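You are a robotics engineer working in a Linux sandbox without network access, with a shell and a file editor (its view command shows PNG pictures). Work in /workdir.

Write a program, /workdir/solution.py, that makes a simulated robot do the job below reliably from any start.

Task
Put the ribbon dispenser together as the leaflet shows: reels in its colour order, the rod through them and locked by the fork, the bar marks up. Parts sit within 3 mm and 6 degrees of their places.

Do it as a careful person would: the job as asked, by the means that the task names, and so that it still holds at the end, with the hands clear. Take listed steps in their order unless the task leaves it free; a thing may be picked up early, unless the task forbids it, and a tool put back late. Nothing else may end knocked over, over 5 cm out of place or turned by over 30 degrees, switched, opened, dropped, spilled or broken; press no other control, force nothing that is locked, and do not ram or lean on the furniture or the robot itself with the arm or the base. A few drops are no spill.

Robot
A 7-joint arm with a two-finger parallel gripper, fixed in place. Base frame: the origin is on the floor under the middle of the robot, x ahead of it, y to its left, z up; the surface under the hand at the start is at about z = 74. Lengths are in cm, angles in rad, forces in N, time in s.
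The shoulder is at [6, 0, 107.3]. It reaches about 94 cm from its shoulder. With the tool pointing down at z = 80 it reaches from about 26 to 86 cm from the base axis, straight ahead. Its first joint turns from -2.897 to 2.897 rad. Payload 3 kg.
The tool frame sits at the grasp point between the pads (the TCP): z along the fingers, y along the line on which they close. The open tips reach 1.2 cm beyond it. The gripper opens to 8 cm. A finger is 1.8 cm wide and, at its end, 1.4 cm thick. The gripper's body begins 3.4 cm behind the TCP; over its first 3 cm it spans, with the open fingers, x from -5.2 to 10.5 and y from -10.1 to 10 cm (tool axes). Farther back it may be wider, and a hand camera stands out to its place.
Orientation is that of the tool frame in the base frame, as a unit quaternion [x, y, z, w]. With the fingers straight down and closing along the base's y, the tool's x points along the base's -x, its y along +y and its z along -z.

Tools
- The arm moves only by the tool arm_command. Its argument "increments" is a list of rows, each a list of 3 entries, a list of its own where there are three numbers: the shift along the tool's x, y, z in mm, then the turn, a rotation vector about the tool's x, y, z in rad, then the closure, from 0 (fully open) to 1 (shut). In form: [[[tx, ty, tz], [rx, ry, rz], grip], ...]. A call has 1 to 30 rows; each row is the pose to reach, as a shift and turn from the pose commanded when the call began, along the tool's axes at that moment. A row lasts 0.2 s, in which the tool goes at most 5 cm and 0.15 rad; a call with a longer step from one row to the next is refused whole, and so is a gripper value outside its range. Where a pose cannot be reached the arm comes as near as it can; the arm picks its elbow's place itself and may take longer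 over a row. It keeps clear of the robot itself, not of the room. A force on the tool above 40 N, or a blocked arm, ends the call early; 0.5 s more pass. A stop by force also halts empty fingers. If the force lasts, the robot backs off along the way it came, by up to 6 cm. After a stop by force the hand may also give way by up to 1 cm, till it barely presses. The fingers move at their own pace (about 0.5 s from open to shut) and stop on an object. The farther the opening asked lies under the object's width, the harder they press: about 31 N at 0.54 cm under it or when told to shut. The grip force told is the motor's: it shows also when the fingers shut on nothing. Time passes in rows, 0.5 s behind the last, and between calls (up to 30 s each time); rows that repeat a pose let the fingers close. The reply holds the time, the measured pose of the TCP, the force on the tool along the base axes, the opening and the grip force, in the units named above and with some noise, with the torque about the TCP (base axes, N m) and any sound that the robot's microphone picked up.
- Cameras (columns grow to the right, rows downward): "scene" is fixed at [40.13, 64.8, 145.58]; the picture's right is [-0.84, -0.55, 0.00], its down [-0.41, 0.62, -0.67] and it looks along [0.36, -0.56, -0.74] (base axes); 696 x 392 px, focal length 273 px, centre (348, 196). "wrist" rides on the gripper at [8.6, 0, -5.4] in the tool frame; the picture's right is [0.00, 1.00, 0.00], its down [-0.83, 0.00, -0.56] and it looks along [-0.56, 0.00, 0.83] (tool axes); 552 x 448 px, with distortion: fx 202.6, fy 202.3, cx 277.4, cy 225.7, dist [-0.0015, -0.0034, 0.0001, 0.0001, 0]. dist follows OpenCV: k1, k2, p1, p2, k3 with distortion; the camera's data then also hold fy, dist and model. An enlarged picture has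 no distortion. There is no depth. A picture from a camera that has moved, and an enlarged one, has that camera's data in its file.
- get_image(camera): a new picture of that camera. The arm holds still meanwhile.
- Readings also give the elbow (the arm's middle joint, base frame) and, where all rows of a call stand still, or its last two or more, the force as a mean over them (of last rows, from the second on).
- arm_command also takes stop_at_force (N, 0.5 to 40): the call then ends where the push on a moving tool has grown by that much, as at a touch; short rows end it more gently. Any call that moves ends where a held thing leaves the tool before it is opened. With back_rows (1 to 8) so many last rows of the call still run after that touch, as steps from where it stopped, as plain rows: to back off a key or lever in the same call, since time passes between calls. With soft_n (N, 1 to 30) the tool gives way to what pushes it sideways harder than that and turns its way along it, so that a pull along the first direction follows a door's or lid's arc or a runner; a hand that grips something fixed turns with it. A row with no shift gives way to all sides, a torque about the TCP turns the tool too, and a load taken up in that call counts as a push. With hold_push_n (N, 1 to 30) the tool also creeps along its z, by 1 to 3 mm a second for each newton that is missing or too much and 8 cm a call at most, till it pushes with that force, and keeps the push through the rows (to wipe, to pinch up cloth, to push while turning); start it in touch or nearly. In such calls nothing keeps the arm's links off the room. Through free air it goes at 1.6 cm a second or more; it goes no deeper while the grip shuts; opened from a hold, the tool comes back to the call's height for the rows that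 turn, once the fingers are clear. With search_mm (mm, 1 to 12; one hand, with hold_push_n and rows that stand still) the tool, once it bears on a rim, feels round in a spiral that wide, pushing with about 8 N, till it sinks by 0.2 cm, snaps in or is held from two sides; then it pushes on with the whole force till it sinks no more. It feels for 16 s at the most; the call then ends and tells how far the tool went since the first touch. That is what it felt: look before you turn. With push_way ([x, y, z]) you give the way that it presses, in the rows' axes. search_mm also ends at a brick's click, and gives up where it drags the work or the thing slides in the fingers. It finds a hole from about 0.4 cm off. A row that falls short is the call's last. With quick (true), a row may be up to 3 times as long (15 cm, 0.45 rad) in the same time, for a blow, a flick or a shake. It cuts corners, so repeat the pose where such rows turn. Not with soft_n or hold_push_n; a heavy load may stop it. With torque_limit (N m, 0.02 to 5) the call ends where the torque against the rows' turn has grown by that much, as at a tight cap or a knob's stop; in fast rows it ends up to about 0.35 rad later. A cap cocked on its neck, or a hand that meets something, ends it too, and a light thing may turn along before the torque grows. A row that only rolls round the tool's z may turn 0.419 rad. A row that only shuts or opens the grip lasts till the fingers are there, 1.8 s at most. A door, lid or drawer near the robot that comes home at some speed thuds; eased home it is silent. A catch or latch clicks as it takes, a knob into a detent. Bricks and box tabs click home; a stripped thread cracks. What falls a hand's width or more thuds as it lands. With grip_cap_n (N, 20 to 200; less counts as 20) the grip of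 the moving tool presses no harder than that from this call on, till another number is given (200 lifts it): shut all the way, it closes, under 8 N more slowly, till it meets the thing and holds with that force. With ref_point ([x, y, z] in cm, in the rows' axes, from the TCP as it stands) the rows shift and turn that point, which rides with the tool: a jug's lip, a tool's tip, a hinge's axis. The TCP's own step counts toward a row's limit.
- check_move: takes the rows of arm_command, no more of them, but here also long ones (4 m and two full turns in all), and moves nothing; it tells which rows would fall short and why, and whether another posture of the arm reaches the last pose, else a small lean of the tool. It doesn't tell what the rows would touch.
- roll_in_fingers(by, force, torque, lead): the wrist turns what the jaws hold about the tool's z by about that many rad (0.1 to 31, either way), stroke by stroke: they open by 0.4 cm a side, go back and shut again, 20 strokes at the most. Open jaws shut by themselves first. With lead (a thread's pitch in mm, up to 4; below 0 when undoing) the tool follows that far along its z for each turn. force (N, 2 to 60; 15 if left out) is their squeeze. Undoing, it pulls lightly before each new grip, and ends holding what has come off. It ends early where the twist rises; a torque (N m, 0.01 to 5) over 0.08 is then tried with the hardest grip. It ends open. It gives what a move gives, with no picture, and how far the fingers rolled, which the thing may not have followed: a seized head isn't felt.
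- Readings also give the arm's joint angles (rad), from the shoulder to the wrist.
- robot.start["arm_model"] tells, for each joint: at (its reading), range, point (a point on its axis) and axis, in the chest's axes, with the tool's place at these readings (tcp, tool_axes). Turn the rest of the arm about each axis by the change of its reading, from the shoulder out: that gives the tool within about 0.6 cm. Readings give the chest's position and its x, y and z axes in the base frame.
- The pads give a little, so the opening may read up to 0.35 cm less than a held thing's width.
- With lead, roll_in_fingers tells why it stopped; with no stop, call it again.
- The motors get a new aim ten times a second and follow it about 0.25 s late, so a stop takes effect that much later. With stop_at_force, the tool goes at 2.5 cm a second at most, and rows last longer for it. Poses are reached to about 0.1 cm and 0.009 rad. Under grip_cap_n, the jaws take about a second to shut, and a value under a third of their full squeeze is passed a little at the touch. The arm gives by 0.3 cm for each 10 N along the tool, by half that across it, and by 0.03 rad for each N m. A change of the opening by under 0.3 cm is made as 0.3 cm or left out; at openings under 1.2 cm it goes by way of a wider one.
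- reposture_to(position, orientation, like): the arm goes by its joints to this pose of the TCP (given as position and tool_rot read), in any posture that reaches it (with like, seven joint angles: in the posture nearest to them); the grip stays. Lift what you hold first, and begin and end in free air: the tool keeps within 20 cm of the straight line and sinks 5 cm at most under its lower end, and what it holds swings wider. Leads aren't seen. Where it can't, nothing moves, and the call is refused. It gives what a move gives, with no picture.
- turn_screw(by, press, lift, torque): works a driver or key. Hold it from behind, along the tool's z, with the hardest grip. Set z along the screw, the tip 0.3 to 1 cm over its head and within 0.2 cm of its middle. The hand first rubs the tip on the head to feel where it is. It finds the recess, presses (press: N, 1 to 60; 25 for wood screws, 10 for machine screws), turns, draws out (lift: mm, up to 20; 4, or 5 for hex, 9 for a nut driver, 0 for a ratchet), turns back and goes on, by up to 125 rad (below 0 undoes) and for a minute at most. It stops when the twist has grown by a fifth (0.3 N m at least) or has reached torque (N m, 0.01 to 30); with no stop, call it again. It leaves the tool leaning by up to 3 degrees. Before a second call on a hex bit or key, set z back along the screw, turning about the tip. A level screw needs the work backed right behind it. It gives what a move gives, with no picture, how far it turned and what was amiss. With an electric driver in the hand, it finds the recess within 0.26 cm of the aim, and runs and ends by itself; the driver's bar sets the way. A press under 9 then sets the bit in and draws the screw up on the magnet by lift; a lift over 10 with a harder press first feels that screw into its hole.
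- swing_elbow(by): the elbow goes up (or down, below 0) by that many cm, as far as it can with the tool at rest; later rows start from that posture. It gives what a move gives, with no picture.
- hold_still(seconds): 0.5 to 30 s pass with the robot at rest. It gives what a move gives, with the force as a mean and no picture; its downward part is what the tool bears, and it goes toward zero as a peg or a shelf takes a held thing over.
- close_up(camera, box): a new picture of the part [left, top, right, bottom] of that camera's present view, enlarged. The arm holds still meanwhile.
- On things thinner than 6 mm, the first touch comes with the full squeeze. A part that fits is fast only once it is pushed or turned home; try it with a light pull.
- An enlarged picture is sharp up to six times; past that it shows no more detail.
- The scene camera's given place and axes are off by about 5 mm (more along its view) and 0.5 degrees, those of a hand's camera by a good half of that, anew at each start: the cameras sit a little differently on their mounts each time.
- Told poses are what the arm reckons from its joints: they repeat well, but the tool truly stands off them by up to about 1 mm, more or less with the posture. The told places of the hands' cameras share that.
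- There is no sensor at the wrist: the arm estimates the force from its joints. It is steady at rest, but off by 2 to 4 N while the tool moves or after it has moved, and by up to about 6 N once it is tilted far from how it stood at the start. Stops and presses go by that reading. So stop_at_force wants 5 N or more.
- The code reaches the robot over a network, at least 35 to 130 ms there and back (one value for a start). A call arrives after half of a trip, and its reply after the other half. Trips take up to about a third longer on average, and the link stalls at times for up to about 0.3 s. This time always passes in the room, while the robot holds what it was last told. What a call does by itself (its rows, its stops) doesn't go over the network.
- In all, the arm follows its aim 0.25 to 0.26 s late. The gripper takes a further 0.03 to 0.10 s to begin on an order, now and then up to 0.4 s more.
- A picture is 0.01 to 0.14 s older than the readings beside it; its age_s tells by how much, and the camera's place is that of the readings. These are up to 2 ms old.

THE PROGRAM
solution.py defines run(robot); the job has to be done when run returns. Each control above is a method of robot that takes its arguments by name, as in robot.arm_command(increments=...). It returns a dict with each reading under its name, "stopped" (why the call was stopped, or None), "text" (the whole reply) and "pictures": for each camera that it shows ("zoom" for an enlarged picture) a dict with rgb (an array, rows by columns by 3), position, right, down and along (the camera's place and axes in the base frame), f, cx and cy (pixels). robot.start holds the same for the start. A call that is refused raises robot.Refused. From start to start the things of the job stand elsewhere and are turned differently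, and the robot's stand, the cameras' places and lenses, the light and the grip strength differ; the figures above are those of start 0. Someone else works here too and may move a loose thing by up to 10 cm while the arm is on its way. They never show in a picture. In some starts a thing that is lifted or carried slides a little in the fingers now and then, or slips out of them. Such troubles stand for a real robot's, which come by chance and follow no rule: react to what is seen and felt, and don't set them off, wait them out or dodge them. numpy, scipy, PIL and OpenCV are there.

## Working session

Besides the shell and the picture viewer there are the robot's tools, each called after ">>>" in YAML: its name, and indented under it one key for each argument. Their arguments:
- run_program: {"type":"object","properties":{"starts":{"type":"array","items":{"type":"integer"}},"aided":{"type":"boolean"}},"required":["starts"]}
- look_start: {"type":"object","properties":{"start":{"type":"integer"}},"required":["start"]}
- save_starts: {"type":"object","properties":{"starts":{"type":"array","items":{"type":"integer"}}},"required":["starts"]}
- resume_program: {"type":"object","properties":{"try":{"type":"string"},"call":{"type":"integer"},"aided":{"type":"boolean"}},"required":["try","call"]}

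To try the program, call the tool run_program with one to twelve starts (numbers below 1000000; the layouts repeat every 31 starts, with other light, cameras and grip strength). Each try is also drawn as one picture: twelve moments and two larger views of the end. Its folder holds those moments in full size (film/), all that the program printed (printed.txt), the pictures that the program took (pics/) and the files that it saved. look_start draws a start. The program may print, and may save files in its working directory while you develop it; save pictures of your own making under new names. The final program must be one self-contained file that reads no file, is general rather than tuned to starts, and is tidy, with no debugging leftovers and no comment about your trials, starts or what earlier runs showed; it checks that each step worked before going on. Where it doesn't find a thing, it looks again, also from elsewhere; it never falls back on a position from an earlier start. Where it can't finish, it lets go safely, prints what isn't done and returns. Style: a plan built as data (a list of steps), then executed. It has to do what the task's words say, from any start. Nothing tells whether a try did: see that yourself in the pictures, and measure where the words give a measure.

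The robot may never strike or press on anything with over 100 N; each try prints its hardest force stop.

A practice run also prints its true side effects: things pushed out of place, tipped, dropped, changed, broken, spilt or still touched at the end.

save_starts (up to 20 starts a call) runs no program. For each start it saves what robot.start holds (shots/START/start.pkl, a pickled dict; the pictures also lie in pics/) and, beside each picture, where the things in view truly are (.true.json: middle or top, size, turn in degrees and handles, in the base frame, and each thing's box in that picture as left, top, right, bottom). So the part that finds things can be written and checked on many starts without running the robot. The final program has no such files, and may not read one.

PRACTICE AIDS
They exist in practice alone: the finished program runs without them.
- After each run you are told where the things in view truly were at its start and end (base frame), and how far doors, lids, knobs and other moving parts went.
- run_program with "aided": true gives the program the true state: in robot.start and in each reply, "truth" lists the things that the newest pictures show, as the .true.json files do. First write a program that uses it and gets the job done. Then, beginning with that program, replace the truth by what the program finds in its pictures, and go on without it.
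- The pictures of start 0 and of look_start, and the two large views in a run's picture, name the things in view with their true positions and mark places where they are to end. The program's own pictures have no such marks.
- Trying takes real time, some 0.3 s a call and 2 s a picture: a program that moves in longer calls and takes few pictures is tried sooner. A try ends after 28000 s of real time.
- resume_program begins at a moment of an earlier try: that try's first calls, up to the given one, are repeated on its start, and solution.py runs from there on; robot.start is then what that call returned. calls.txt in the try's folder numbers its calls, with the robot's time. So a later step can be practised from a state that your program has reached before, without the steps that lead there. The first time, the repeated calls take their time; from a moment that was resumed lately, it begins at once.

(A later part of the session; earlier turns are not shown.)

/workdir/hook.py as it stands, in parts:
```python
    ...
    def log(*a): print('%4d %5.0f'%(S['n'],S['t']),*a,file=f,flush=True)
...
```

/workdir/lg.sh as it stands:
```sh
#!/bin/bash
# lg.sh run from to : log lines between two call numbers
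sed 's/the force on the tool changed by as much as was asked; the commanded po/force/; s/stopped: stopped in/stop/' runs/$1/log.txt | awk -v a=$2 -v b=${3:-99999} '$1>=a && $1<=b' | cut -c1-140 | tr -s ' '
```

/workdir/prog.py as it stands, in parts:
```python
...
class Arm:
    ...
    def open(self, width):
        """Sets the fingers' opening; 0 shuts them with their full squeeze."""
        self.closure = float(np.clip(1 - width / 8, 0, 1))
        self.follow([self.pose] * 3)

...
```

>>> run_program:
  starts: [62,63,65,67,68,69,71,74,75,77,78,80]
  aided: true

```text
start 62: the program ran to its end; ended at 964 s after 523 calls; force stops 0; side effects: none; picture: runs/028_start62/film.png
truly, at the start (base frame, cm): ribbon dispenser middle [63.9, 14.9, 77.2], turned -108.0 degrees; ribbon reel middle [57.2, 39.5, 77.2], turned -90.0 degrees; ribbon reel middle [66.8, 33.7, 77.2], turned -90.0 degrees; ribbon reel middle [66.7, 54.7, 75.1], turned -42.0 degrees; ribbon reel middle [57.2, 45.3, 77.2], turned -90.0 degrees; ribbon reel middle [66.8, 39.5, 77.2], turned -90.0 degrees; reel divider middle [75.7, -3.0, 76.8], turned -90.0 degrees; reel divider middle [75.7, -6.5, 76.8], turned -90.0 degrees; reel divider middle [75.7, -10.0, 76.8], turned -90.0 degrees; reel divider middle [75.7, -13.5, 76.8], turned -90.0 degrees; reel rod middle [64.2, -15.4, 75.1], turned -116.0 degrees; locking fork middle [74.8, -28.3, 74.6], turned -2.0 degrees; measuring bar middle [51.9, -12.2, 74.7], turned -72.0 degrees; parts board middle [71.5, -13.5, 75.6], turned -90.0 degrees
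truly, at the end (base frame, cm): ribbon dispenser middle [63.9, 14.9, 77.2], turned -108.0 degrees; ribbon reel middle [66.8, 20.4, 78.0], turned 72.0 degrees; ribbon reel middle [65.8, 17.3, 78.0], turned -108.0 degrees; ribbon reel middle [64.7, 13.9, 78.1], turned 72.0 degrees; ribbon reel middle [63.7, 10.8, 78.0], turned -108.0 degrees; ribbon reel middle [62.6, 7.5, 78.0], turned 72.0 degrees; reel divider middle [66.3, 18.9, 77.4], turned 72.0 degrees; reel divider middle [65.3, 15.6, 77.4], turned 72.0 degrees; reel divider middle [64.2, 12.3, 77.4], turned 72.0 degrees; reel divider middle [63.2, 9.1, 77.4], turned 72.0 degrees; reel rod middle [64.6, 13.4, 78.0], turned -108.0 degrees; locking fork middle [67.6, 23.0, 79.6], turned 72.0 degrees; measuring bar middle [59.4, 15.7, 76.1], turned -108.0 degrees; purple ribbon reel middle [57.2, 33.7, 77.2], turned -90.0 degrees
fit the divider 1: the divider 1 has slid in the fingers
fit the divider 2: dropped
fit the pink reel: dropped
fit the yellow reel: dropped
fit the green reel: dropped
fit the rod: dropped
fit the bar: dropped
Done.
END div 0.07, div 0.06, div 0.06, div 0.06, red 0.05, pin 0.10, yel 0.11, gre 0.07, blu 0.03, rod 0.14, for 0.09, bar 0.01
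calls 521 pictures 133 robot s 964 real s 1245

start 63: the program ran to its end; ended at 1492 s after 810 calls; force stops 0; side effects: none; picture: runs/028_start63/film.png
truly, at the start (base frame, cm): ribbon dispenser middle [58.9, 15.9, 77.2], turned -87.0 degrees; ribbon reel middle [62.2, 39.5, 77.2], turned -90.0 degrees; ribbon reel middle [71.8, 33.7, 77.2], turned -90.0 degrees; ribbon reel middle [71.1, 53.5, 75.1], turned -89.0 degrees; ribbon reel middle [58.6, 54.5, 75.1], turned -77.0 degrees; ribbon reel middle [71.8, 39.5, 77.2], turned -90.0 degrees; reel divider middle [80.4, -4.9, 76.8], turned -89.0 degrees; reel divider middle [80.4, -8.4, 76.8], turned -89.0 degrees; reel divider middle [80.5, -11.9, 76.8], turned -89.0 degrees; reel divider middle [80.5, -15.4, 76.8], turned -89.0 degrees; reel rod middle [69.8, -16.3, 76.8], turned -89.0 degrees; locking fork middle [74.6, -24.7, 75.2], turned 92.0 degrees; measuring bar middle [56.3, -9.7, 74.7], turned 153.0 degrees
truly, at the end (base frame, cm): ribbon dispenser middle [58.8, 16.2, 77.2], turned -87.0 degrees; ribbon reel middle [59.6, 22.5, 78.0], turned -87.0 degrees; ribbon reel middle [59.8, 19.1, 78.0], turned -87.0 degrees; ribbon reel middle [59.9, 15.7, 78.1], turned 93.0 degrees; ribbon reel middle [60.1, 12.2, 78.0], turned 93.0 degrees; ribbon reel middle [60.2, 8.9, 78.0], turned -87.0 degrees; reel divider middle [59.7, 20.8, 77.4], turned -87.0 degrees; reel divider middle [59.9, 17.3, 77.4], turned -87.0 degrees; reel divider middle [60.0, 14.0, 77.4], turned 93.0 degrees; reel divider middle [60.1, 10.6, 77.4], turned 93.0 degrees; reel rod middle [60.0, 15.1, 78.0], turned -87.0 degrees; locking fork middle [59.6, 25.0, 79.6], turned -87.0 degrees;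 measuring bar middle [54.3, 15.4, 76.1], turned 92.0 degrees; purple ribbon reel middle [62.2, 33.7, 77.2], turned -90.0 degrees
fit the divider 2: dropped
fit the divider 3: dropped
fit the divider 4: dropped
fit the yellow reel: dropped
fit the yellow reel: the yellow reel has slid in the fingers
fit the blue reel: dropped
fit the rod: dropped
fit the rod: the rod is not to be found
fit the rod: the dispenser had to be found anew
fit the fork: dropped
fit the bar: dropped
Done.
END div 0.10, div 0.10, div 0.07, div 0.09, red 0.10, pin 0.11, yel 0.11, gre 0.05, blu 0.08, rod 0.11, for 0.20, bar 0.06
calls 807 pictures 198 robot s 1492 real s 1830

start 65: the program ran to its end; ended at 1226 s after 654 calls; force stops 0; side effects: none; picture: runs/028_start65/film.png
truly, at the start (base frame, cm): ribbon dispenser middle [62.3, 14.5, 77.2], turned 50.0 degrees; ribbon reel middle [57.2, 39.5, 77.2], turned -90.0 degrees; ribbon reel middle [66.8, 33.7, 77.2], turned -90.0 degrees; ribbon reel middle [66.8, 45.3, 77.2], turned -90.0 degrees; ribbon reel middle [68.7, 54.5, 75.1], turned 96.0 degrees; ribbon reel middle [66.8, 39.5, 77.2], turned -90.0 degrees; reel divider middle [76.8, -3.4, 76.8], turned -92.0 degrees; reel divider middle [76.7, -6.9, 76.8], turned -92.0 degrees; reel divider middle [76.6, -10.4, 76.8], turned -92.0 degrees; reel divider middle [76.5, -13.9, 76.8], turned -92.0 degrees; reel rod middle [67.2, -28.2, 74.9], turned 165.0 degrees; locking fork middle [70.5, -12.6, 75.2], turned 76.0 degrees; measuring bar middle [50.3, -10.2, 74.7], turned -17.0 degrees; purple ribbon reel middle [57.2, 33.7, 77.2], turned -90.0 degrees; reel tray middle [62.0, 39.5, 74.8], turned -90.0 degrees
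truly, at the end (base frame, cm): ribbon dispenser middle [57.7, 11.8, 77.2], turned 60.0 degrees; ribbon reel middle [53.6, 7.0, 78.0], turned 60.0 degrees; ribbon reel middle [55.3, 9.9, 78.1], turned 60.0 degrees; ribbon reel middle [57.0, 12.9, 78.1], turned -120.0 degrees; ribbon reel middle [58.7, 15.7, 78.0], turned -120.0 degrees; ribbon reel middle [60.5, 18.8, 78.0], turned -120.0 degrees; reel divider middle [54.5, 8.4, 77.4], turned -120.0 degrees; reel divider middle [56.2, 11.4, 77.4], turned -120.0 degrees; reel divider middle [57.9, 14.4, 77.4], turned 60.0 degrees; reel divider middle [59.5, 17.3, 77.4], turned -120.0 degrees; reel rod middle [57.3, 13.4, 78.0], turned 60.0 degrees; locking fork middle [52.3, 4.7, 79.6], turned 60.0 degrees; measuring bar middle [61.9, 10.0, 76.1], turned -120.0 degrees; purple ribbon reel middle [57.2, 33.7, 77.2], turned -90.0 degrees
fit the divider 2: dropped
fit the divider 3: dropped
fit the pink reel: dropped
fit the yellow reel: dropped
fit the fork: dropped
fit the bar: dropped
Done.
END div 0.07, div 0.04, div 0.07, div 0.14, red 0.09, pin 0.12, yel 0.12, gre 0.15, blu 0.04, rod 0.13, for 0.10, bar 0.08
calls 652 pictures 160 robot s 1226 real s 1567

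start 67: the program ran to its end; ended at 1459 s after 749 calls; force stops 0; side effects: none; picture: runs/028_start67/film.png
truly, at the start (base frame, cm): ribbon dispenser middle [38.8, 47.9, 77.2], turned -122.0 degrees; ribbon reel middle [23.1, 64.8, 77.2], turned -45.0 degrees; ribbon reel middle [34.0, 67.5, 77.2], turned -45.0 degrees; ribbon reel middle [21.0, 82.9, 75.1], turned -81.0 degrees; ribbon reel middle [12.8, 74.5, 75.1], turned -101.0 degrees; ribbon reel middle [29.9, 71.6, 77.2], turned -45.0 degrees; reel divider middle [66.2, 47.8, 76.8], turned -44.0 degrees; reel divider middle [68.7, 45.4, 76.8], turned -44.0 degrees; reel divider middle [71.3, 42.9, 76.8], turned -44.0 degrees; reel divider middle [73.8, 40.5, 76.8], turned -44.0 degrees; reel rod middle [66.9, 32.3, 76.8], turned -44.0 degrees; locking fork middle [78.0, 27.8, 75.2], turned -54.0 degrees; measuring bar middle [59.5, 21.9, 74.7], turned -7.0 degrees; purple ribbon reel middle [27.2, 60.7, 77.2], turned -45.0 degrees; reel tray middle [26.5, 68.2, 74.8], turned -45.0 degrees
truly, at the end (base frame, cm): ribbon dispenser middle [41.4, 52.1, 77.2], turned -122.0 degrees; ribbon reel middle [45.6, 56.9, 78.0], turned 58.0 degrees; ribbon reel middle [43.8, 54.0, 78.0], turned -121.0 degrees; ribbon reel middle [42.0, 51.0, 78.1], turned 58.0 degrees; ribbon reel middle [40.3, 48.2, 78.0], turned 58.0 degrees; ribbon reel middle [38.5, 45.2, 78.0], turned -122.0 degrees; reel divider middle [44.7, 55.3, 77.4], turned 58.0 degrees; reel divider middle [42.9, 52.4, 77.4], turned 58.0 degrees; reel divider middle [41.1, 49.6, 77.4], turned 58.0 degrees; reel divider middle [39.3, 46.7, 77.4], turned 59.0 degrees; reel rod middle [41.7, 50.5, 78.0], turned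 -122.0 degrees; locking fork middle [46.9, 59.0, 79.6], turned 59.0 degrees; measuring bar middle [37.3, 54.0, 76.1], turned -121.0 degrees; purple ribbon reel middle [27.2, 60.7, 77.2], turned -45.0 degrees
fit the divider 1: the divider 1 has slipped out of the fingers
fit the divider 2: dropped
fit the divider 2: the divider 2 has slipped out of the fingers
fit the divider 4: dropped
fit the green reel: dropped
fit the rod: the rod has slipped out of the fingers
fit the rod: dropped
fit the bar: dropped
Done.
END div 0.04, div 0.05, div 0.05, div 0.04, red 0.13, pin 0.12, yel 0.08, gre 0.15, blu 0.14, rod 0.12, for 0.06, bar 0.08
calls 747 pictures 176 robot s 1458 real s 1783

start 68: the program ran to its end; ended at 1517 s after 766 calls; force stops 0; side effects: none; picture: runs/028_start68/film.png
truly, at the start (base frame, cm): ribbon dispenser middle [62.2, 5.0, 77.2], turned 136.0 degrees; ribbon reel middle [55.5, 33.5, 77.2], turned -124.0 degrees; ribbon reel middle [60.2, 23.4, 77.2], turned -124.0 degrees; ribbon reel middle [69.3, 38.4, 75.4], turned 56.0 degrees; ribbon reel middle [61.3, 43.8, 75.4], turned 56.0 degrees; ribbon reel middle [64.0, 28.8, 77.3], turned 44.0 degrees; reel divider middle [76.9, -13.7, 76.8], turned -92.0 degrees; reel divider middle [76.8, -17.2, 76.8], turned -92.0 degrees; reel divider middle [76.6, -20.7, 76.8], turned -92.0 degrees; reel divider middle [76.5, -24.2, 76.8], turned -92.0 degrees; reel rod middle [65.8, -24.5, 76.8], turned -92.0 degrees; locking fork middle [70.3, -36.0, 75.2], turned 111.0 degrees; measuring bar middle [52.4, -23.5, 74.7], turned -169.0 degrees; purple ribbon reel middle [52.3, 28.7, 77.2], turned -124.0 degrees; reel tray middle [59.5, 30.9, 74.8], turned -124.0 degrees
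truly, at the end (base frame, cm): ribbon dispenser middle [62.2, 5.0, 77.2], turned 136.0 degrees; ribbon reel middle [66.0, -0.2, 78.0], turned -44.0 degrees; ribbon reel middle [63.4, 2.3, 78.0], turned -44.0 degrees; ribbon reel middle [61.1, 4.6, 78.0], turned -44.0 degrees; ribbon reel middle [58.5, 7.0, 78.0], turned -44.0 degrees; ribbon reel middle [56.1, 9.3, 78.1], turned -44.0 degrees; reel divider middle [57.4, 8.2, 77.4], turned -44.0 degrees; reel divider middle [64.8, 1.0, 77.4], turned 136.0 degrees; reel divider middle [62.3, 3.3, 77.4], turned 136.0 degrees; reel divider middle [59.8, 5.8, 77.4], turned 136.0 degrees; reel rod middle [60.6, 5.0, 78.0], turned 136.0 degrees; locking fork middle [67.8, -1.9, 79.6], turned -42.0 degrees; measuring bar middle [64.9, 8.6, 76.1], turned 136.0 degrees; purple ribbon reel middle [52.3, 28.8, 77.2], turned -124.0 degrees
fit the divider 1: dropped
fit the divider 4: dropped
fit the yellow reel: dropped
fit the blue reel: dropped
fit the rod: dropped
fit the rod: the rod is no longer where it was
fit the rod: the rod doesn't lie in the hand as it should
fit the fork: dropped
fit the bar: dropped
Done.
END div 0.17, div 0.20, div 0.05, div 0.06, red 0.18, pin 0.06, yel 0.11, gre 0.07, blu 0.12, rod 0.08, for 0.05, bar 0.10
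calls 764 pictures 188 robot s 1516 real s 1817

start 69: the program ran to its end; ended at 1272 s after 689 calls; force stops 0; side effects: none; picture: runs/028_start69/film.png
truly, at the start (base frame, cm): ribbon dispenser middle [60.7, -5.8, 77.2], turned -62.0 degrees; ribbon reel middle [57.2, 19.5, 77.2], turned -90.0 degrees; ribbon reel middle [62.7, 6.7, 76.6], turned 7.0 degrees; ribbon reel middle [66.8, 25.3, 77.2], turned -90.0 degrees; ribbon reel middle [66.0, 33.6, 75.1], turned 14.0 degrees; ribbon reel middle [66.8, 19.5, 77.2], turned -90.0 degrees; reel divider middle [76.0, -25.0, 76.8], turned -92.0 degrees; reel divider middle [75.9, -28.5, 76.8], turned -92.0 degrees; reel divider middle [75.8, -32.0, 76.8], turned -92.0 degrees; reel divider middle [75.7, -35.5, 76.8], turned -92.0 degrees; reel rod middle [60.7, -40.5, 75.8], turned -56.0 degrees; locking fork middle [70.9, -42.5, 77.2], turned 169.0 degrees; measuring bar middle [51.6, -38.0, 74.7], turned -115.0 degrees; purple ribbon reel middle [57.2, 13.7, 77.2], turned -90.0 degrees; parts board middle [71.5, -35.4, 75.6], turned -92.0 degrees
truly, at the end (base frame, cm): ribbon dispenser middle [60.7, -5.8, 77.2], turned -62.0 degrees; ribbon reel middle [58.8, 0.1, 78.0], turned 118.0 degrees; ribbon reel middle [60.4, -2.9, 78.0], turned 118.0 degrees; ribbon reel middle [62.0, -5.9, 78.0], turned 118.0 degrees; ribbon reel middle [63.6, -8.9, 78.1], turned 118.0 degrees; ribbon reel middle [65.2, -11.9, 78.1], turned 118.0 degrees; reel divider middle [59.6, -1.3, 77.4], turned -62.0 degrees; reel divider middle [61.2, -4.3, 77.4], turned 118.0 degrees; reel divider middle [62.8, -7.4, 77.4], turned -62.0 degrees; reel divider middle [64.4, -10.4, 77.4], turned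 118.0 degrees; reel rod middle [62.3, -6.4, 78.0], turned -62.0 degrees; locking fork middle [57.5, 2.4, 79.6], turned -62.0 degrees; measuring bar middle [57.1, -8.5, 76.1], turned 118.0 degrees; purple ribbon reel middle [57.1, 13.7, 77.2], turned -90.0 degrees; reel tray middle [61.9, 19.5, 74.8], turned -90.0 degrees
fit the divider 1: dropped
fit the divider 1: the divider 1 has slipped out of the fingers
fit the divider 4: dropped
fit the green reel: dropped
fit the blue reel: dropped
fit the rod: dropped
fit the fork: dropped
fit the fork: the fork has slipped out of the fingers
fit the bar: dropped
Done.
END div 0.08, div 0.08, div 0.08, div 0.08, red 0.08, pin 0.08, yel 0.08, gre 0.12, blu 0.12, rod 0.20, for 0.05, bar 0.11
calls 686 pictures 160 robot s 1272 real s 1611

start 71: the program ran to its end; ended at 1560 s after 830 calls; force stops 0; side effects: none; picture: runs/028_start71/film.png
truly, at the start (base frame, cm): ribbon dispenser middle [42.9, 49.4, 77.2], turned 44.0 degrees; ribbon reel middle [26.7, 61.3, 77.2], turned -45.0 degrees; ribbon reel middle [37.5, 64.0, 77.2], turned -45.0 degrees; ribbon reel middle [22.1, 75.5, 75.1], turned 76.0 degrees; ribbon reel middle [17.0, 68.5, 75.4], turned 135.0 degrees; ribbon reel middle [33.4, 68.1, 77.2], turned -45.0 degrees; reel divider middle [68.9, 42.1, 76.8], turned -43.0 degrees; reel divider middle [71.4, 39.7, 76.8], turned -43.0 degrees; reel divider middle [74.0, 37.3, 76.8], turned -43.0 degrees; reel divider middle [76.5, 34.9, 76.8], turned -43.0 degrees; reel rod middle [69.7, 26.6, 76.8], turned -43.0 degrees; locking fork middle [76.2, 26.5, 75.2], turned -49.0 degrees; measuring bar middle [64.0, 15.0, 74.7], turned 10.0 degrees; purple ribbon reel middle [30.8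, 57.2, 77.2], turned -45.0 degrees; reel tray middle [30.1, 64.7, 74.8], turned -45.0 degrees; parts board middle [73.6, 31.8, 75.6], turned -43.0 degrees
truly, at the end (base frame, cm): ribbon dispenser middle [35.1, 42.0, 77.2], turned 45.0 degrees; ribbon reel middle [30.0, 38.5, 78.0], turned -135.0 degrees; ribbon reel middle [32.4, 40.9, 78.0], turned 45.0 degrees; ribbon reel middle [34.8, 43.2, 78.1], turned 45.0 degrees; ribbon reel middle [37.2, 45.6, 78.1], turned -135.0 degrees; ribbon reel middle [39.7, 48.1, 78.0], turned -135.0 degrees; reel divider middle [31.2, 39.6, 77.4], turned 45.0 degrees; reel divider middle [33.6, 42.1, 77.4], turned 45.0 degrees; reel divider middle [36.0, 44.5, 77.4], turned 45.0 degrees; reel divider middle [38.4, 46.8, 77.4], turned 45.0 degrees; reel rod middle [35.2, 43.6, 78.0], turned 45.0 degrees; locking fork middle [28.1, 36.6, 79.6], turned 45.0 degrees; measuring bar middle [38.7, 39.2, 76.1], turned 45.0 degrees; purple ribbon reel middle [30.7, 57.2, 77.2], turned -45.0 degrees
fit the divider 1: dropped
fit the divider 3: dropped
fit the divider 4: dropped
fit the rod: dropped
fit the rod: the dispenser had to be found anew
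fit the rod: the rod is not to be found
fit the fork: dropped
fit the bar: dropped
Done.
END div 0.02, div 0.11, div 0.10, div 0.01, red 0.12, pin 0.11, yel 0.08, gre 0.08, blu 0.14, rod 0.11, for 0.07, bar 0.06
calls 828 pictures 230 robot s 1559 real s 1965

start 74: the program ran to its end; ended at 6191 s after 3617 calls; force stops 0; side effects: rd rod on the floor; picture: runs/028_start74/film.png
truly, at the start (base frame, cm): ribbon dispenser middle [54.0, 5.3, 77.2], turned -62.0 degrees; ribbon reel middle [57.2, 29.5, 77.2], turned -90.0 degrees; ribbon reel middle [69.4, 5.3, 75.1], turned 48.0 degrees; ribbon reel middle [65.7, 41.3, 75.4], turned 90.0 degrees; ribbon reel middle [60.1, 43.4, 75.1], turned -121.0 degrees; ribbon reel middle [66.8, 29.5, 77.2], turned -90.0 degrees; reel divider middle [74.2, -14.9, 76.8], turned -85.0 degrees; reel divider middle [74.5, -18.4, 76.8], turned -85.0 degrees; reel divider middle [74.8, -21.8, 76.8], turned -85.0 degrees; reel divider middle [75.1, -25.3, 76.8], turned -85.0 degrees; reel rod middle [64.5, -27.1, 76.8], turned -85.0 degrees; locking fork middle [75.5, -29.8, 77.4], turned -85.0 degrees; measuring bar middle [53.7, -25.7, 74.7], turned 93.0 degrees; parts board middle [70.9, -25.7, 75.6], turned -85.0 degrees
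truly, at the end (base frame, cm): ribbon dispenser middle [54.0, 5.3, 77.2], turned -62.0 degrees; ribbon reel middle [52.1, 11.2, 78.0], turned 118.0 degrees; ribbon reel middle [53.7, 8.2, 78.1], turned 118.0 degrees; ribbon reel middle [55.3, 5.2, 78.1], turned -62.0 degrees; ribbon reel middle [56.9, 2.2, 78.1], turned -62.0 degrees; ribbon reel middle [58.5, -0.8, 78.0], turned -62.0 degrees; reel divider middle [52.9, 9.8, 77.4], turned 118.0 degrees; reel divider middle [54.5, 6.8, 77.4], turned 118.0 degrees; reel divider middle [56.1, 3.7, 77.4], turned 118.0 degrees; reel divider middle [57.7, 0.8, 77.4], turned 118.0 degrees; reel rod middle [-16.3, 27.3, 0.9], turned 20.0 degrees; locking fork middle [75.6, -29.8, 77.4], turned -85.0 degrees; measuring bar middle [53.7, -25.7, 74.7], turned 93.0 degrees; purple ribbon reel middle [57.3, 23.7, 77.2], turned -90.0 degrees
fit the divider 3: dropped
fit the divider 4: dropped
fit the blue reel: dropped
fit the rod: dropped
fit the rod: the rod has slipped out of the fingers
fit the rod: the rod is not to be found
fit the rod: a move was refused: it found no way there; nothing moved
fit the rod: a move was refused: it found no way there; nothing moved
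fit the rod: the rod is not to be found
fit the rod: the rod is not to be found
Not done: fit the rod; fit the fork; fit the bar; centre the red reel; centre the pink reel; centre the yellow reel; centre the green reel; centre the blue reel
END div 0.08, div 0.08, div 0.08, div 0.09, red 0.08, pin 0.11, yel 0.11, gre 0.12, blu 0.09, rod 107.71, for 49.98, bar 28.56
calls 3609 pictures 1583 robot s 6191 real s 6272

start 75: the program ran to its end; ended at 1540 s after 783 calls; force stops 0; side effects: none; picture: runs/028_start75/film.png
truly, at the start (base frame, cm): ribbon dispenser middle [65.8, -6.4, 77.2], turned -41.0 degrees; ribbon reel middle [57.2, 19.5, 77.2], turned -90.0 degrees; ribbon reel middle [66.8, 13.7, 77.2], turned -90.0 degrees; ribbon reel middle [66.8, 25.3, 77.2], turned -90.0 degrees; ribbon reel middle [57.2, 33.3, 75.1], turned 101.0 degrees; ribbon reel middle [66.8, 19.5, 77.2], turned -90.0 degrees; reel divider middle [76.7, -24.0, 76.8], turned -94.0 degrees; reel divider middle [76.4, -27.5, 76.8], turned -94.0 degrees; reel divider middle [76.2, -31.0, 76.8], turned -94.0 degrees; reel divider middle [76.0, -34.5, 76.8], turned -94.0 degrees; reel rod middle [65.2, -34.5, 76.8], turned -94.0 degrees; locking fork middle [70.5, -48.1, 74.8], turned 86.0 degrees; measuring bar middle [50.8, -36.9, 74.7], turned -88.0 degrees
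truly, at the end (base frame, cm): ribbon dispenser middle [60.2, -4.8, 77.2], turned -61.0 degrees; ribbon reel middle [58.1, 1.2, 78.1], turned -60.0 degrees; ribbon reel middle [59.7, -1.8, 78.0], turned 119.0 degrees; ribbon reel middle [61.4, -4.8, 78.0], turned 119.0 degrees; ribbon reel middle [63.1, -7.8, 78.1], turned -61.0 degrees; ribbon reel middle [64.8, -10.7, 78.0], turned 119.0 degrees; reel divider middle [58.9, -0.3, 77.4], turned -61.0 degrees; reel divider middle [60.6, -3.2, 77.4], turned 119.0 degrees; reel divider middle [62.2, -6.3, 77.4], turned -60.0 degrees; reel divider middle [63.9, -9.2, 77.4], turned -61.0 degrees; reel rod middle [61.7, -5.3, 78.0], turned -61.0 degrees; locking fork middle [56.9, 3.5, 79.6], turned 119.0 degrees; measuring bar middle [56.6, -7.6, 76.1], turned -61.0 degrees; purple ribbon reel middle [57.3, 13.8, 77.2], turned -90.0 degrees; reel tray middle [62.1, 19.6, 74.8], turned -90.0 degrees
fit the divider 2: dropped
fit the divider 2: the divider 2 has slipped out of the fingers
fit the divider 3: dropped
fit the red reel: dropped
fit the blue reel: dropped
fit the rod: dropped
fit the rod: the rod has slipped out of the fingers
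fit the fork: dropped
fit the bar: the bar has slipped out of the fingers
Done.
END div 0.09, div 0.14, div 0.06, div 0.09, red 0.12, pin 0.10, yel 0.05, gre 0.08, blu 0.11, rod 0.08, for 0.11, bar 0.08
calls 781 pictures 184 robot s 1539 real s 1886

start 77: the program ran to its end; ended at 1304 s after 688 calls; force stops 0; side effects: none; picture: runs/028_start77/film.png
truly, at the start (base frame, cm): ribbon dispenser middle [61.1, 15.6, 77.2], turned 142.0 degrees; ribbon reel middle [57.2, 39.5, 77.2], turned -90.0 degrees; ribbon reel middle [66.8, 33.7, 77.2], turned -90.0 degrees; ribbon reel middle [67.8, 53.7, 75.1], turned -106.0 degrees; ribbon reel middle [57.2, 45.3, 77.2], turned -90.0 degrees; ribbon reel middle [66.8, 39.5, 77.2], turned -90.0 degrees; reel divider middle [75.9, -4.9, 76.8], turned -92.0 degrees; reel divider middle [75.8, -8.4, 76.8], turned -92.0 degrees; reel divider middle [75.8, -11.9, 76.8], turned -92.0 degrees; reel divider middle [75.7, -15.4, 76.8], turned -92.0 degrees; reel rod middle [64.9, -15.9, 76.8], turned -92.0 degrees; locking fork middle [68.7, -27.6, 75.2], turned 178.0 degrees; measuring bar middle [50.5, -6.4, 74.7], turned -111.0 degrees; parts board middle [71.5, -15.3, 75.6], turned -92.0 degrees
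truly, at the end (base frame, cm): ribbon dispenser middle [61.1, 15.6, 77.2], turned 142.0 degrees; ribbon reel middle [65.4, 10.9, 78.0], turned 142.0 degrees; ribbon reel middle [62.7, 12.9, 78.0], turned -38.0 degrees; ribbon reel middle [60.0, 15.1, 78.1], turned -38.0 degrees; ribbon reel middle [57.3, 17.1, 78.1], turned -38.0 degrees; ribbon reel middle [54.6, 19.2, 78.1], turned -38.0 degrees; reel divider middle [64.0, 11.9, 77.4], turned -38.0 degrees; reel divider middle [61.3, 14.1, 77.4], turned -38.0 degrees; reel divider middle [58.7, 16.1, 77.4], turned 142.0 degrees; reel divider middle [55.9, 18.1, 77.4], turned 142.0 degrees; reel rod middle [59.5, 15.4, 78.0], turned 142.0 degrees; locking fork middle [67.4, 9.2, 79.6], turned 142.0 degrees; measuring bar middle [63.4, 19.5, 76.1], turned 142.0 degrees; purple ribbon reel middle [57.3, 33.7, 77.2], turned -90.0 degrees
fit the divider 1: dropped
fit the divider 2: dropped
fit the divider 3: dropped
fit the divider 4: dropped
fit the blue reel: dropped
fit the rod: dropped
fit the bar: dropped
Done.
END div 0.11, div 0.01, div 0.13, div 0.19, red 0.11, pin 0.17, yel 0.10, gre 0.16, blu 0.15, rod 0.09, for 0.16, bar 0.06
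calls 686 pictures 160 robot s 1304 real s 1559

start 78: the program ran to its end; ended at 1264 s after 688 calls; force stops 0; side effects: none; picture: runs/028_start78/film.png
truly, at the start (base frame, cm): ribbon dispenser middle [58.1, 8.4, 77.2], turned 129.0 degrees; ribbon reel middle [57.2, 34.5, 77.2], turned -90.0 degrees; ribbon reel middle [66.8, 28.7, 77.2], turned -90.0 degrees; ribbon reel middle [66.8, 40.3, 77.2], turned -90.0 degrees; ribbon reel middle [60.7, 48.5, 75.1], turned -177.0 degrees; ribbon reel middle [66.8, 34.5, 77.2], turned -90.0 degrees; reel divider middle [75.7, -8.3, 76.8], turned -92.0 degrees; reel divider middle [75.6, -11.8, 76.8], turned -92.0 degrees; reel divider middle [75.5, -15.3, 76.8], turned -92.0 degrees; reel divider middle [75.4, -18.8, 76.8], turned -92.0 degrees; reel rod middle [64.6, -19.3, 76.8], turned -92.0 degrees; locking fork middle [69.1, -22.9, 75.2], turned -87.0 degrees; measuring bar middle [51.1, -16.4, 74.7], turned -22.0 degrees; parts board middle [71.2, -18.7, 75.6], turned -92.0 degrees
truly, at the end (base frame, cm): ribbon dispenser middle [58.1, 8.4, 77.2], turned 129.0 degrees; ribbon reel middle [61.2, 2.9, 78.0], turned -51.0 degrees; ribbon reel middle [59.0, 5.5, 78.0], turned -51.0 degrees; ribbon reel middle [56.9, 8.2, 78.1], turned 129.0 degrees; ribbon reel middle [54.8, 10.8, 78.1], turned 129.0 degrees; ribbon reel middle [52.6, 13.5, 78.0], turned 129.0 degrees; reel divider middle [60.1, 4.2, 77.4], turned -51.0 degrees; reel divider middle [58.0, 6.9, 77.4], turned -52.0 degrees; reel divider middle [55.8, 9.6, 77.4], turned 129.0 degrees; reel divider middle [53.7, 12.1, 77.4], turned 129.0 degrees; reel rod middle [56.6, 8.7, 78.0], turned 129.0 degrees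; locking fork middle [62.7, 1.0, 79.6], turned 128.0 degrees; measuring bar middle [61.3, 11.7, 76.1], turned 129.0 degrees; purple ribbon reel middle [57.2, 28.7, 77.2], turned -90.0 degrees
fit the divider 1: dropped
fit the divider 2: dropped
fit the divider 4: the divider 4 has slipped out of the fingers
fit the divider 4: dropped
fit the yellow reel: dropped
fit the rod: the rod has slipped out of the fingers
fit the rod: dropped
fit the rod: the rod is no longer where it was
fit the rod: the rod doesn't lie in the hand as it should
fit the fork: dropped
fit the bar: dropped
Done.
END div 0.05, div 0.05, div 0.06, div 0.08, red 0.06, pin 0.08, yel 0.08, gre 0.12, blu 0.02, rod 0.13, for 0.13, bar 0.08
calls 686 pictures 169 robot s 1263 real s 1645

start 80: the program ran to its end; ended at 1544 s after 837 calls; force stops 0; side effects: none; picture: runs/028_start80/film.png
truly, at the start (base frame, cm): ribbon dispenser middle [49.0, 39.6, 77.2], turned -126.0 degrees; ribbon reel middle [30.2, 57.8, 77.2], turned -45.0 degrees; ribbon reel middle [41.1, 60.5, 77.2], turned -45.0 degrees; ribbon reel middle [26.1, 75.1, 75.1], turned 89.0 degrees; ribbon reel middle [17.5, 65.5, 75.1], turned -160.0 degrees; ribbon reel middle [37.0, 64.6, 77.2], turned -45.0 degrees; reel divider middle [73.3, 40.8, 76.8], turned -45.0 degrees; reel divider middle [75.8, 38.3, 76.8], turned -45.0 degrees; reel divider middle [78.3, 35.8, 76.8], turned -45.0 degrees; reel divider middle [80.8, 33.4, 76.8], turned -45.0 degrees; reel rod middle [73.7, 25.3, 76.8], turned -45.0 degrees; locking fork middle [80.8, 23.3, 75.2], turned 73.0 degrees; measuring bar middle [65.5, 14.7, 74.7], turned 69.0 degrees
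truly, at the end (base frame, cm): ribbon dispenser middle [50.2, 38.8, 77.2], turned -116.0 degrees; ribbon reel middle [53.9, 43.8, 78.0], turned 64.0 degrees; ribbon reel middle [52.4, 40.9, 78.0], turned -116.0 degrees; ribbon reel middle [50.9, 37.8, 78.1], turned -116.0 degrees; ribbon reel middle [49.4, 34.7, 78.1], turned -116.0 degrees; ribbon reel middle [47.8, 31.6, 78.0], turned 64.0 degrees; reel divider middle [53.1, 42.4, 77.4], turned 63.0 degrees; reel divider middle [51.6, 39.3, 77.4], turned -116.0 degrees; reel divider middle [50.1, 36.3, 77.4], turned -117.0 degrees; reel divider middle [48.6, 33.3, 77.4], turned 64.0 degrees; reel rod middle [50.6, 37.3, 78.0], turned -117.0 degrees; locking fork middle [55.1, 46.2, 79.6], turned -116.0 degrees; measuring bar middle [45.9, 40.3, 76.1], turned 64.0 degrees; purple ribbon reel middle [34.2, 53.6, 77.2], turned -45.0 degrees
fit the divider 3: the divider 3 has slipped out of the fingers
fit the red reel: dropped
fit the yellow reel: dropped
fit the green reel: dropped
fit the rod: dropped
fit the rod: the rod is no longer where it was
fit the rod: the rod has slipped out of the fingers
fit the fork: dropped
fit the bar: the bar has slipped out of the fingers
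fit the bar: dropped
Done.
END div 0.05, div 0.03, div 0.07, div 0.12, red 0.09, pin 0.08, yel 0.09, gre 0.08, blu 0.12, rod 0.10, for 0.10, bar 0.09
calls 834 pictures 190 robot s 1544 real s 1826
```

```bash
cd /workdir && echo == 74; ./lg.sh 028_start74 0 9999 | awk '/INSTALL rod/{f=1} f' | head -36; for r in 63 71; do echo == $r; ./lg.sh 028_start$r 0 9999 | awk '/DROPPED rod/{f=1} /INSTALL fork/{f=0} f' | head -50; done
```

```text
== 74
 383 700 INSTALL rod
 387 708 find rod [ 64.63 -26.95 76.68] err[ 0.13 0.15 -0.12] q0.94(e0.77)/1 [385, 387]
 387 708 take w0.86 c0.0 -0/0 r0.57
 390 713 confirm [ 64.61 -26.94 76.71] err[ 0.11 0.16 -0.09] q0.54(e0.74)
 396 728 took 0.78
 398 731 DROPPED rod [ 68.22 -28.76 83.64]
 398 731 !! install dropped
 398 731 INSTALL rod
 403 738 find rod [ 67.95 -20.94 75.31] err[ 0.05 0.16 -0.09] q0.54(e0.73)/1 [401, 403]
 403 738 misses [28.66 2.93 30.12] [28.66 -1.17 -2.69]
 403 738 take w0.86 c0.4 2/0 r0.33
 406 748 confirm [ 67.95 -20.95 75.34] err[ 0.05 0.15 -0.06] q0.44(e0.67)
 412 764 took 0.78
 412 764 set down 2/0 r0.42 [45.51 48.15 75.63]
 415 772 stop row 15: force [45.55, 48.19, 75.56] [0.4, 0.0, 1.3]
 417 775 INSTALL rod
 422 782 find rod [42.85 52.88 74.82] err[-0.05 0.18 -0.08] q0.32(e0.60)/3 [420, 422]
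 422 782 take w0.86 c0.0 2/-0 r0.19
 425 791 confirm [42.88 52.93 74.82] err[-0.02 0.23 -0.08] q0.44(e0.68)
 431 811 took 0.85
 431 811 insert 0/0 r0.47
 433 814 stopped: the held thing left the tool; the commanded pose is now the measured one [58.18, 26.33, 84.47] [2.3, -3.4, 2.1]
 434 815 !! _insert the rod has slipped out of the fingers
 434 815 INSTALL rod
 439 822 not located rod q0.00(e0.17)/1 in [437, 439]
 448 832 stock, missing []
 452 841 not located rod q0.00(e0.77)/3 in [450, 452]
 462 855 stock, missing []
 466 866 not located rod q0.00(e0.40)/3 in [464, 466]
 474 877 not located rod q0.00(e0.00)/0 in [468, 470, 472]
 474 877 stock, missing ['rod']
 482 889 stock, missing []
 487 901 not located rod q0.03(e0.40)/3 in [485, 487]
 487 901 !! find the rod is not to be found
 487 901 INSTALL rod
 496 914 not located rod q0.00(e0.00)/0 in [490, 492, 494]
== 63
 507 949 DROPPED rod [ 67.98 -18.45 84.71]
 507 949 !! install dropped
 507 949 INSTALL rod
 512 956 not located rod q0.01(e0.12)/2 in [510, 512]
 521 970 not located rod q0.01(e0.11)/1 in [514, 516, 518]
 521 970 stock, missing ['rod']
 529 983 stock, missing []
 533 993 not located rod q0.02(e0.47)/4 in [531, 533]
 539 1003 stock, missing []
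 544 1013 not located rod q0.03(e0.35)/3 in [542, 544]
 553 1028 not located rod q0.00(e0.00)/0 in [547, 549, 551]
 553 1028 stock, missing ['rod']
 561 1041 stock, missing []
 561 1041 !! find the rod is not to be found
 561 1041 INSTALL rod
 566 1052 find rod [ 68.1 -10.69 76.93] err[ 0. -0.09 0.03] q0.59(e0.82)/1 [564, 566]
 566 1052 take w0.86 c0.0 -10/0 r0.76
 569 1057 confirm [ 68.09 -10.67 76.98] err[-0.01 -0.07 0.08] q0.50(e0.72)
 573 1064 stop row 2: the held thing left the tool; the commanded pose is now the measured one [66.36, -12.59, 76.92] [-0.3, -2.2, -0.
 575 1068 took 0.72
 575 1068 insert -0/0 r0.47
 577 1070 grip [-0.11 0.02 0.03] [-0. 0. 0.1] q0.50(e0.72) [ 0.08 -0.06 0.14]
 577 1070 disp [60.03 15.28 74.01] yaw -87.78 q0.45(e0.70)
 579 1075 grip [-0.12 0.03 0.04] [-0. 0. 0.1] q0.45(e0.70) [ 0.04 -0.12 0.08]
 584 1087 INSTALL rod
 589 1093 find rod [60.35 7.12 77.95] err[ 0.05 0.02 -0.05] q0.49(e0.72)/1 [587, 589]
 589 1093 misses [7.71 0.08 3.79] [ 7.71 0.01 -0.08]
 589 1093 _press
 592 1101 not located dispenser q1.05(e0.79)/3 in [592]
 597 1107 find dispenser [58.9 15.84 77.21] err[0.1 0.04 0.01] q1.05(e0.79)/3 [595, 597]
 597 1107 !! check_dispenser the dispenser had to be found anew
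 597 1107 INSTALL rod
 601 1113 find rod [60.38 7.22 77.81] err[ 0.08 0.12 -0.19] q0.43(e0.69)/1 [599, 601]
 601 1113 misses [7.56 0.23 1.87] [ 7.56 0.03 -0.22]
 601 1113 _press
 604 1118 disp [60.01 15.24 74.01] yaw -87.62 q0.99(e0.76)
 607 1130 INSTALL rod
 612 1138 find rod [59.99 15.12 78.02] err[-0.01 0.02 0.02] q1.00(e0.76)/1 [610, 612]
 612 1138 misses [0.07 0.01 0.07] [ 0.07 -0. -0.01]
== 71
 506 956 DROPPED rod [69.26 26.06 81.66]
 506 956 !! install dropped
 506 956 INSTALL rod
 511 963 find rod [66.36 25.6 75.8 ] err[-0.04 -0. -0.2 ] q0.52(e0.72)/1 [509, 511]
 511 963 take w0.86 c0.0 8/-0 r0.36
 514 972 confirm [66.33 25.59 75.82] err[-0.07 -0.01 -0.18] q0.49(e0.70)
 518 979 stop row 3: the held thing left the tool; the commanded pose is now the measured one [70.96, 24.04, 76.88] [0.9, -1.5, 2.1]
 520 983 took 0.77
 520 983 insert 0/0 r0.47
 522 985 grip [-0.12 -0.02 -0.08] [-0. 0.5 0.2] q0.49(e0.70) [ 0.08 0.03 -0.04]
 522 985 disp [35.26 43.71 73.99] yaw 44.31 q0.42(e0.65)
 524 990 grip [-0.16 -0.01 -0.07] [-0. 0.5 0.1] q0.16(e0.69) [ 0.03 0.06 -0.03]
 529 1004 INSTALL rod
 534 1010 find rod [39.18 47.54 78. ] err[-0.22 -0.26 -0.1 ] q0.48(e0.70)/2 [532, 534]
 534 1010 misses [5.02 0.03 0.15] [ 5.02 -0.03 -0.01]
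 534 1010 _press
 542 1023 find dispenser [35.56 42.54 77.18] err[-0.04 0.04 -0.02] q0.48(e0.56)/4 [540, 542]
 542 1023 !! check_dispenser the dispenser had to be found anew
 542 1023 INSTALL rod
 546 1028 find rod [39.18 47.52 77.99] err[-0.22 -0.28 -0.11] q0.34(e0.60)/1 [544, 546]
 546 1028 misses [5.01 0.02 0.13] [ 5.01 -0.02 -0.01]
 546 1028 _press
 549 1034 disp [35.26 43.71 73.98] yaw 44.47 q0.45(e0.55)
 552 1045 INSTALL rod
 557 1052 not located rod q0.09(e0.69)/5 in [555, 557]
 565 1064 stock, missing []
 573 1082 not located rod q0.05(e0.42)/5 in [571, 573]
 579 1092 stock, missing []
 584 1102 not located rod q0.03(e0.32)/3 in [582, 584]
 592 1115 stock, missing []
 597 1127 !! find the rod is not to be found
 597 1127 INSTALL rod
 601 1136 not located rod q0.08(e0.60)/3 in [599, 601]
 609 1146 stock, missing []
 617 1166 not located rod q0.02(e0.36)/5 in [615, 617]
 623 1175 stock, missing []
 631 1192 not located rod q0.07(e0.63)/6 in [629, 631]
 639 1205 stock, missing []
 639 1205 !! find the rod is not to be found
 639 1205 INSTALL rod
 647 1224 not located rod q0.09(e0.46)/7 in [645, 647]
 655 1236 stock, missing []
 664 1257 not located rod q0.05(e0.61)/6 in [662, 664]
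 670 1266 stock, missing []
 674 1275 not located rod q0.00(e0.21)/1 in [672, 674]
 683 1290 stock, missing []
 683 1290 !! find the rod is not to be found
 683 1290 INSTALL rod
 692 1309 find rod [35.01 43.43 78. ] err[-0.19 -0.17 -0. ] q0.44(e0.53)/2 [690, 692]
 692 1309 misses [-0.17 0.01 0.02] [-0.17 -0.01 -0. ]
```

```bash
cd /workdir && python3 - <<'E'
import glob,re,collections
for pre in('020','021','024','028'):
    D=collections.defaultdict(list); left=collections.Counter()
    for f in glob.glob(f'runs/{pre}_*/log.txt'):
        w=None
        for l in open(f):
            if m:=re.search(r'take w(\S+)',l): w=m[1]; taking=True
            if 'left the tool' in l and taking: left[w]+=1
            if m:=re.search(r'took (\S+)',l): D[w].append(float(m[1])); taking=False
    print(pre,dict(left))
    for w in('0.40','0.86','1.30'): print('   ',w,sorted(collections.Counter(D[w]).items()))
E
sed -n 425,435p runs/028_start74/calls.txt; ls runs/028_start74/pics | sed -n '200,230p' | tr '\n' ' '
```

```text
020 {'6.70': 1, '0.86': 1}
    0.40 []
    0.86 [(0.72, 1), (0.74, 3), (0.75, 2), (0.76, 9), (0.78, 7), (0.8, 2)]
    1.30 [(1.22, 1), (1.28, 2), (1.29, 1), (1.3, 3), (1.31, 1)]
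021 {'1.80': 1}
    0.40 [(0.37, 1), (0.38, 1), (0.39, 1), (0.41, 1)]
    0.86 [(0.73, 1), (0.74, 3), (0.75, 8), (0.76, 6), (0.77, 7), (0.78, 2), (0.81, 1)]
    1.30 [(1.31, 3)]
024 {'0.86': 2, '2.80': 1, '1.30': 1}
    0.40 []
    0.86 [(0.74, 1), (0.75, 3), (0.76, 6), (0.77, 5), (0.78, 2)]
    1.30 [(1.24, 1), (1.29, 3)]
028 {'6.70': 25, '0.86': 10, '5.20': 1, '1.80': 24, '4.00': 4, '1.30': 1, '2.40': 2}
    0.40 [(0.34, 1), (0.35, 2), (0.39, 1), (0.41, 2), (0.42, 1)]
    0.86 [(0.72, 1), (0.75, 2), (0.76, 2), (0.77, 1), (0.78, 12), (0.79, 1), (0.8, 4), (0.81, 1), (0.84, 2), (0.85, 2), (0.86, 1)]
    1.30 [(1.3, 1)]
425 791.0 s close_up
426 792.0 s arm_command
427 794.9 s arm_command
428 796.2 s arm_command
429 802.2 s arm_command
430 808.1 s arm_command
431 810.9 s arm_command
432 812.2 s arm_command
433 813.9 s reposture_to
434 815.3 s arm_command
435 817.0 s reposture_to
1148_wrist.png 114_wrist.json 114_wrist.png 1151_wrist.json 1151_wrist.png 1155_wrist.json 1155_wrist.png 1158_wrist.json 1158_wrist.png 1161_wrist.json 1161_wrist.png 1163_wrist.json 1163_wrist.png 1165_wrist.json 1165_wrist.png 1167_wrist.json 1167_wrist.png 1169_wrist.json 1169_wrist.png 116_wrist.json 116_wrist.png 1171_wrist.json 1171_wrist.png 1173_wrist.json 1173_wrist.png 1175_wrist.json 1175_wrist.png 1177_wrist.json 1177_wrist.png 1179_wrist.json 1179_wrist.png 
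```

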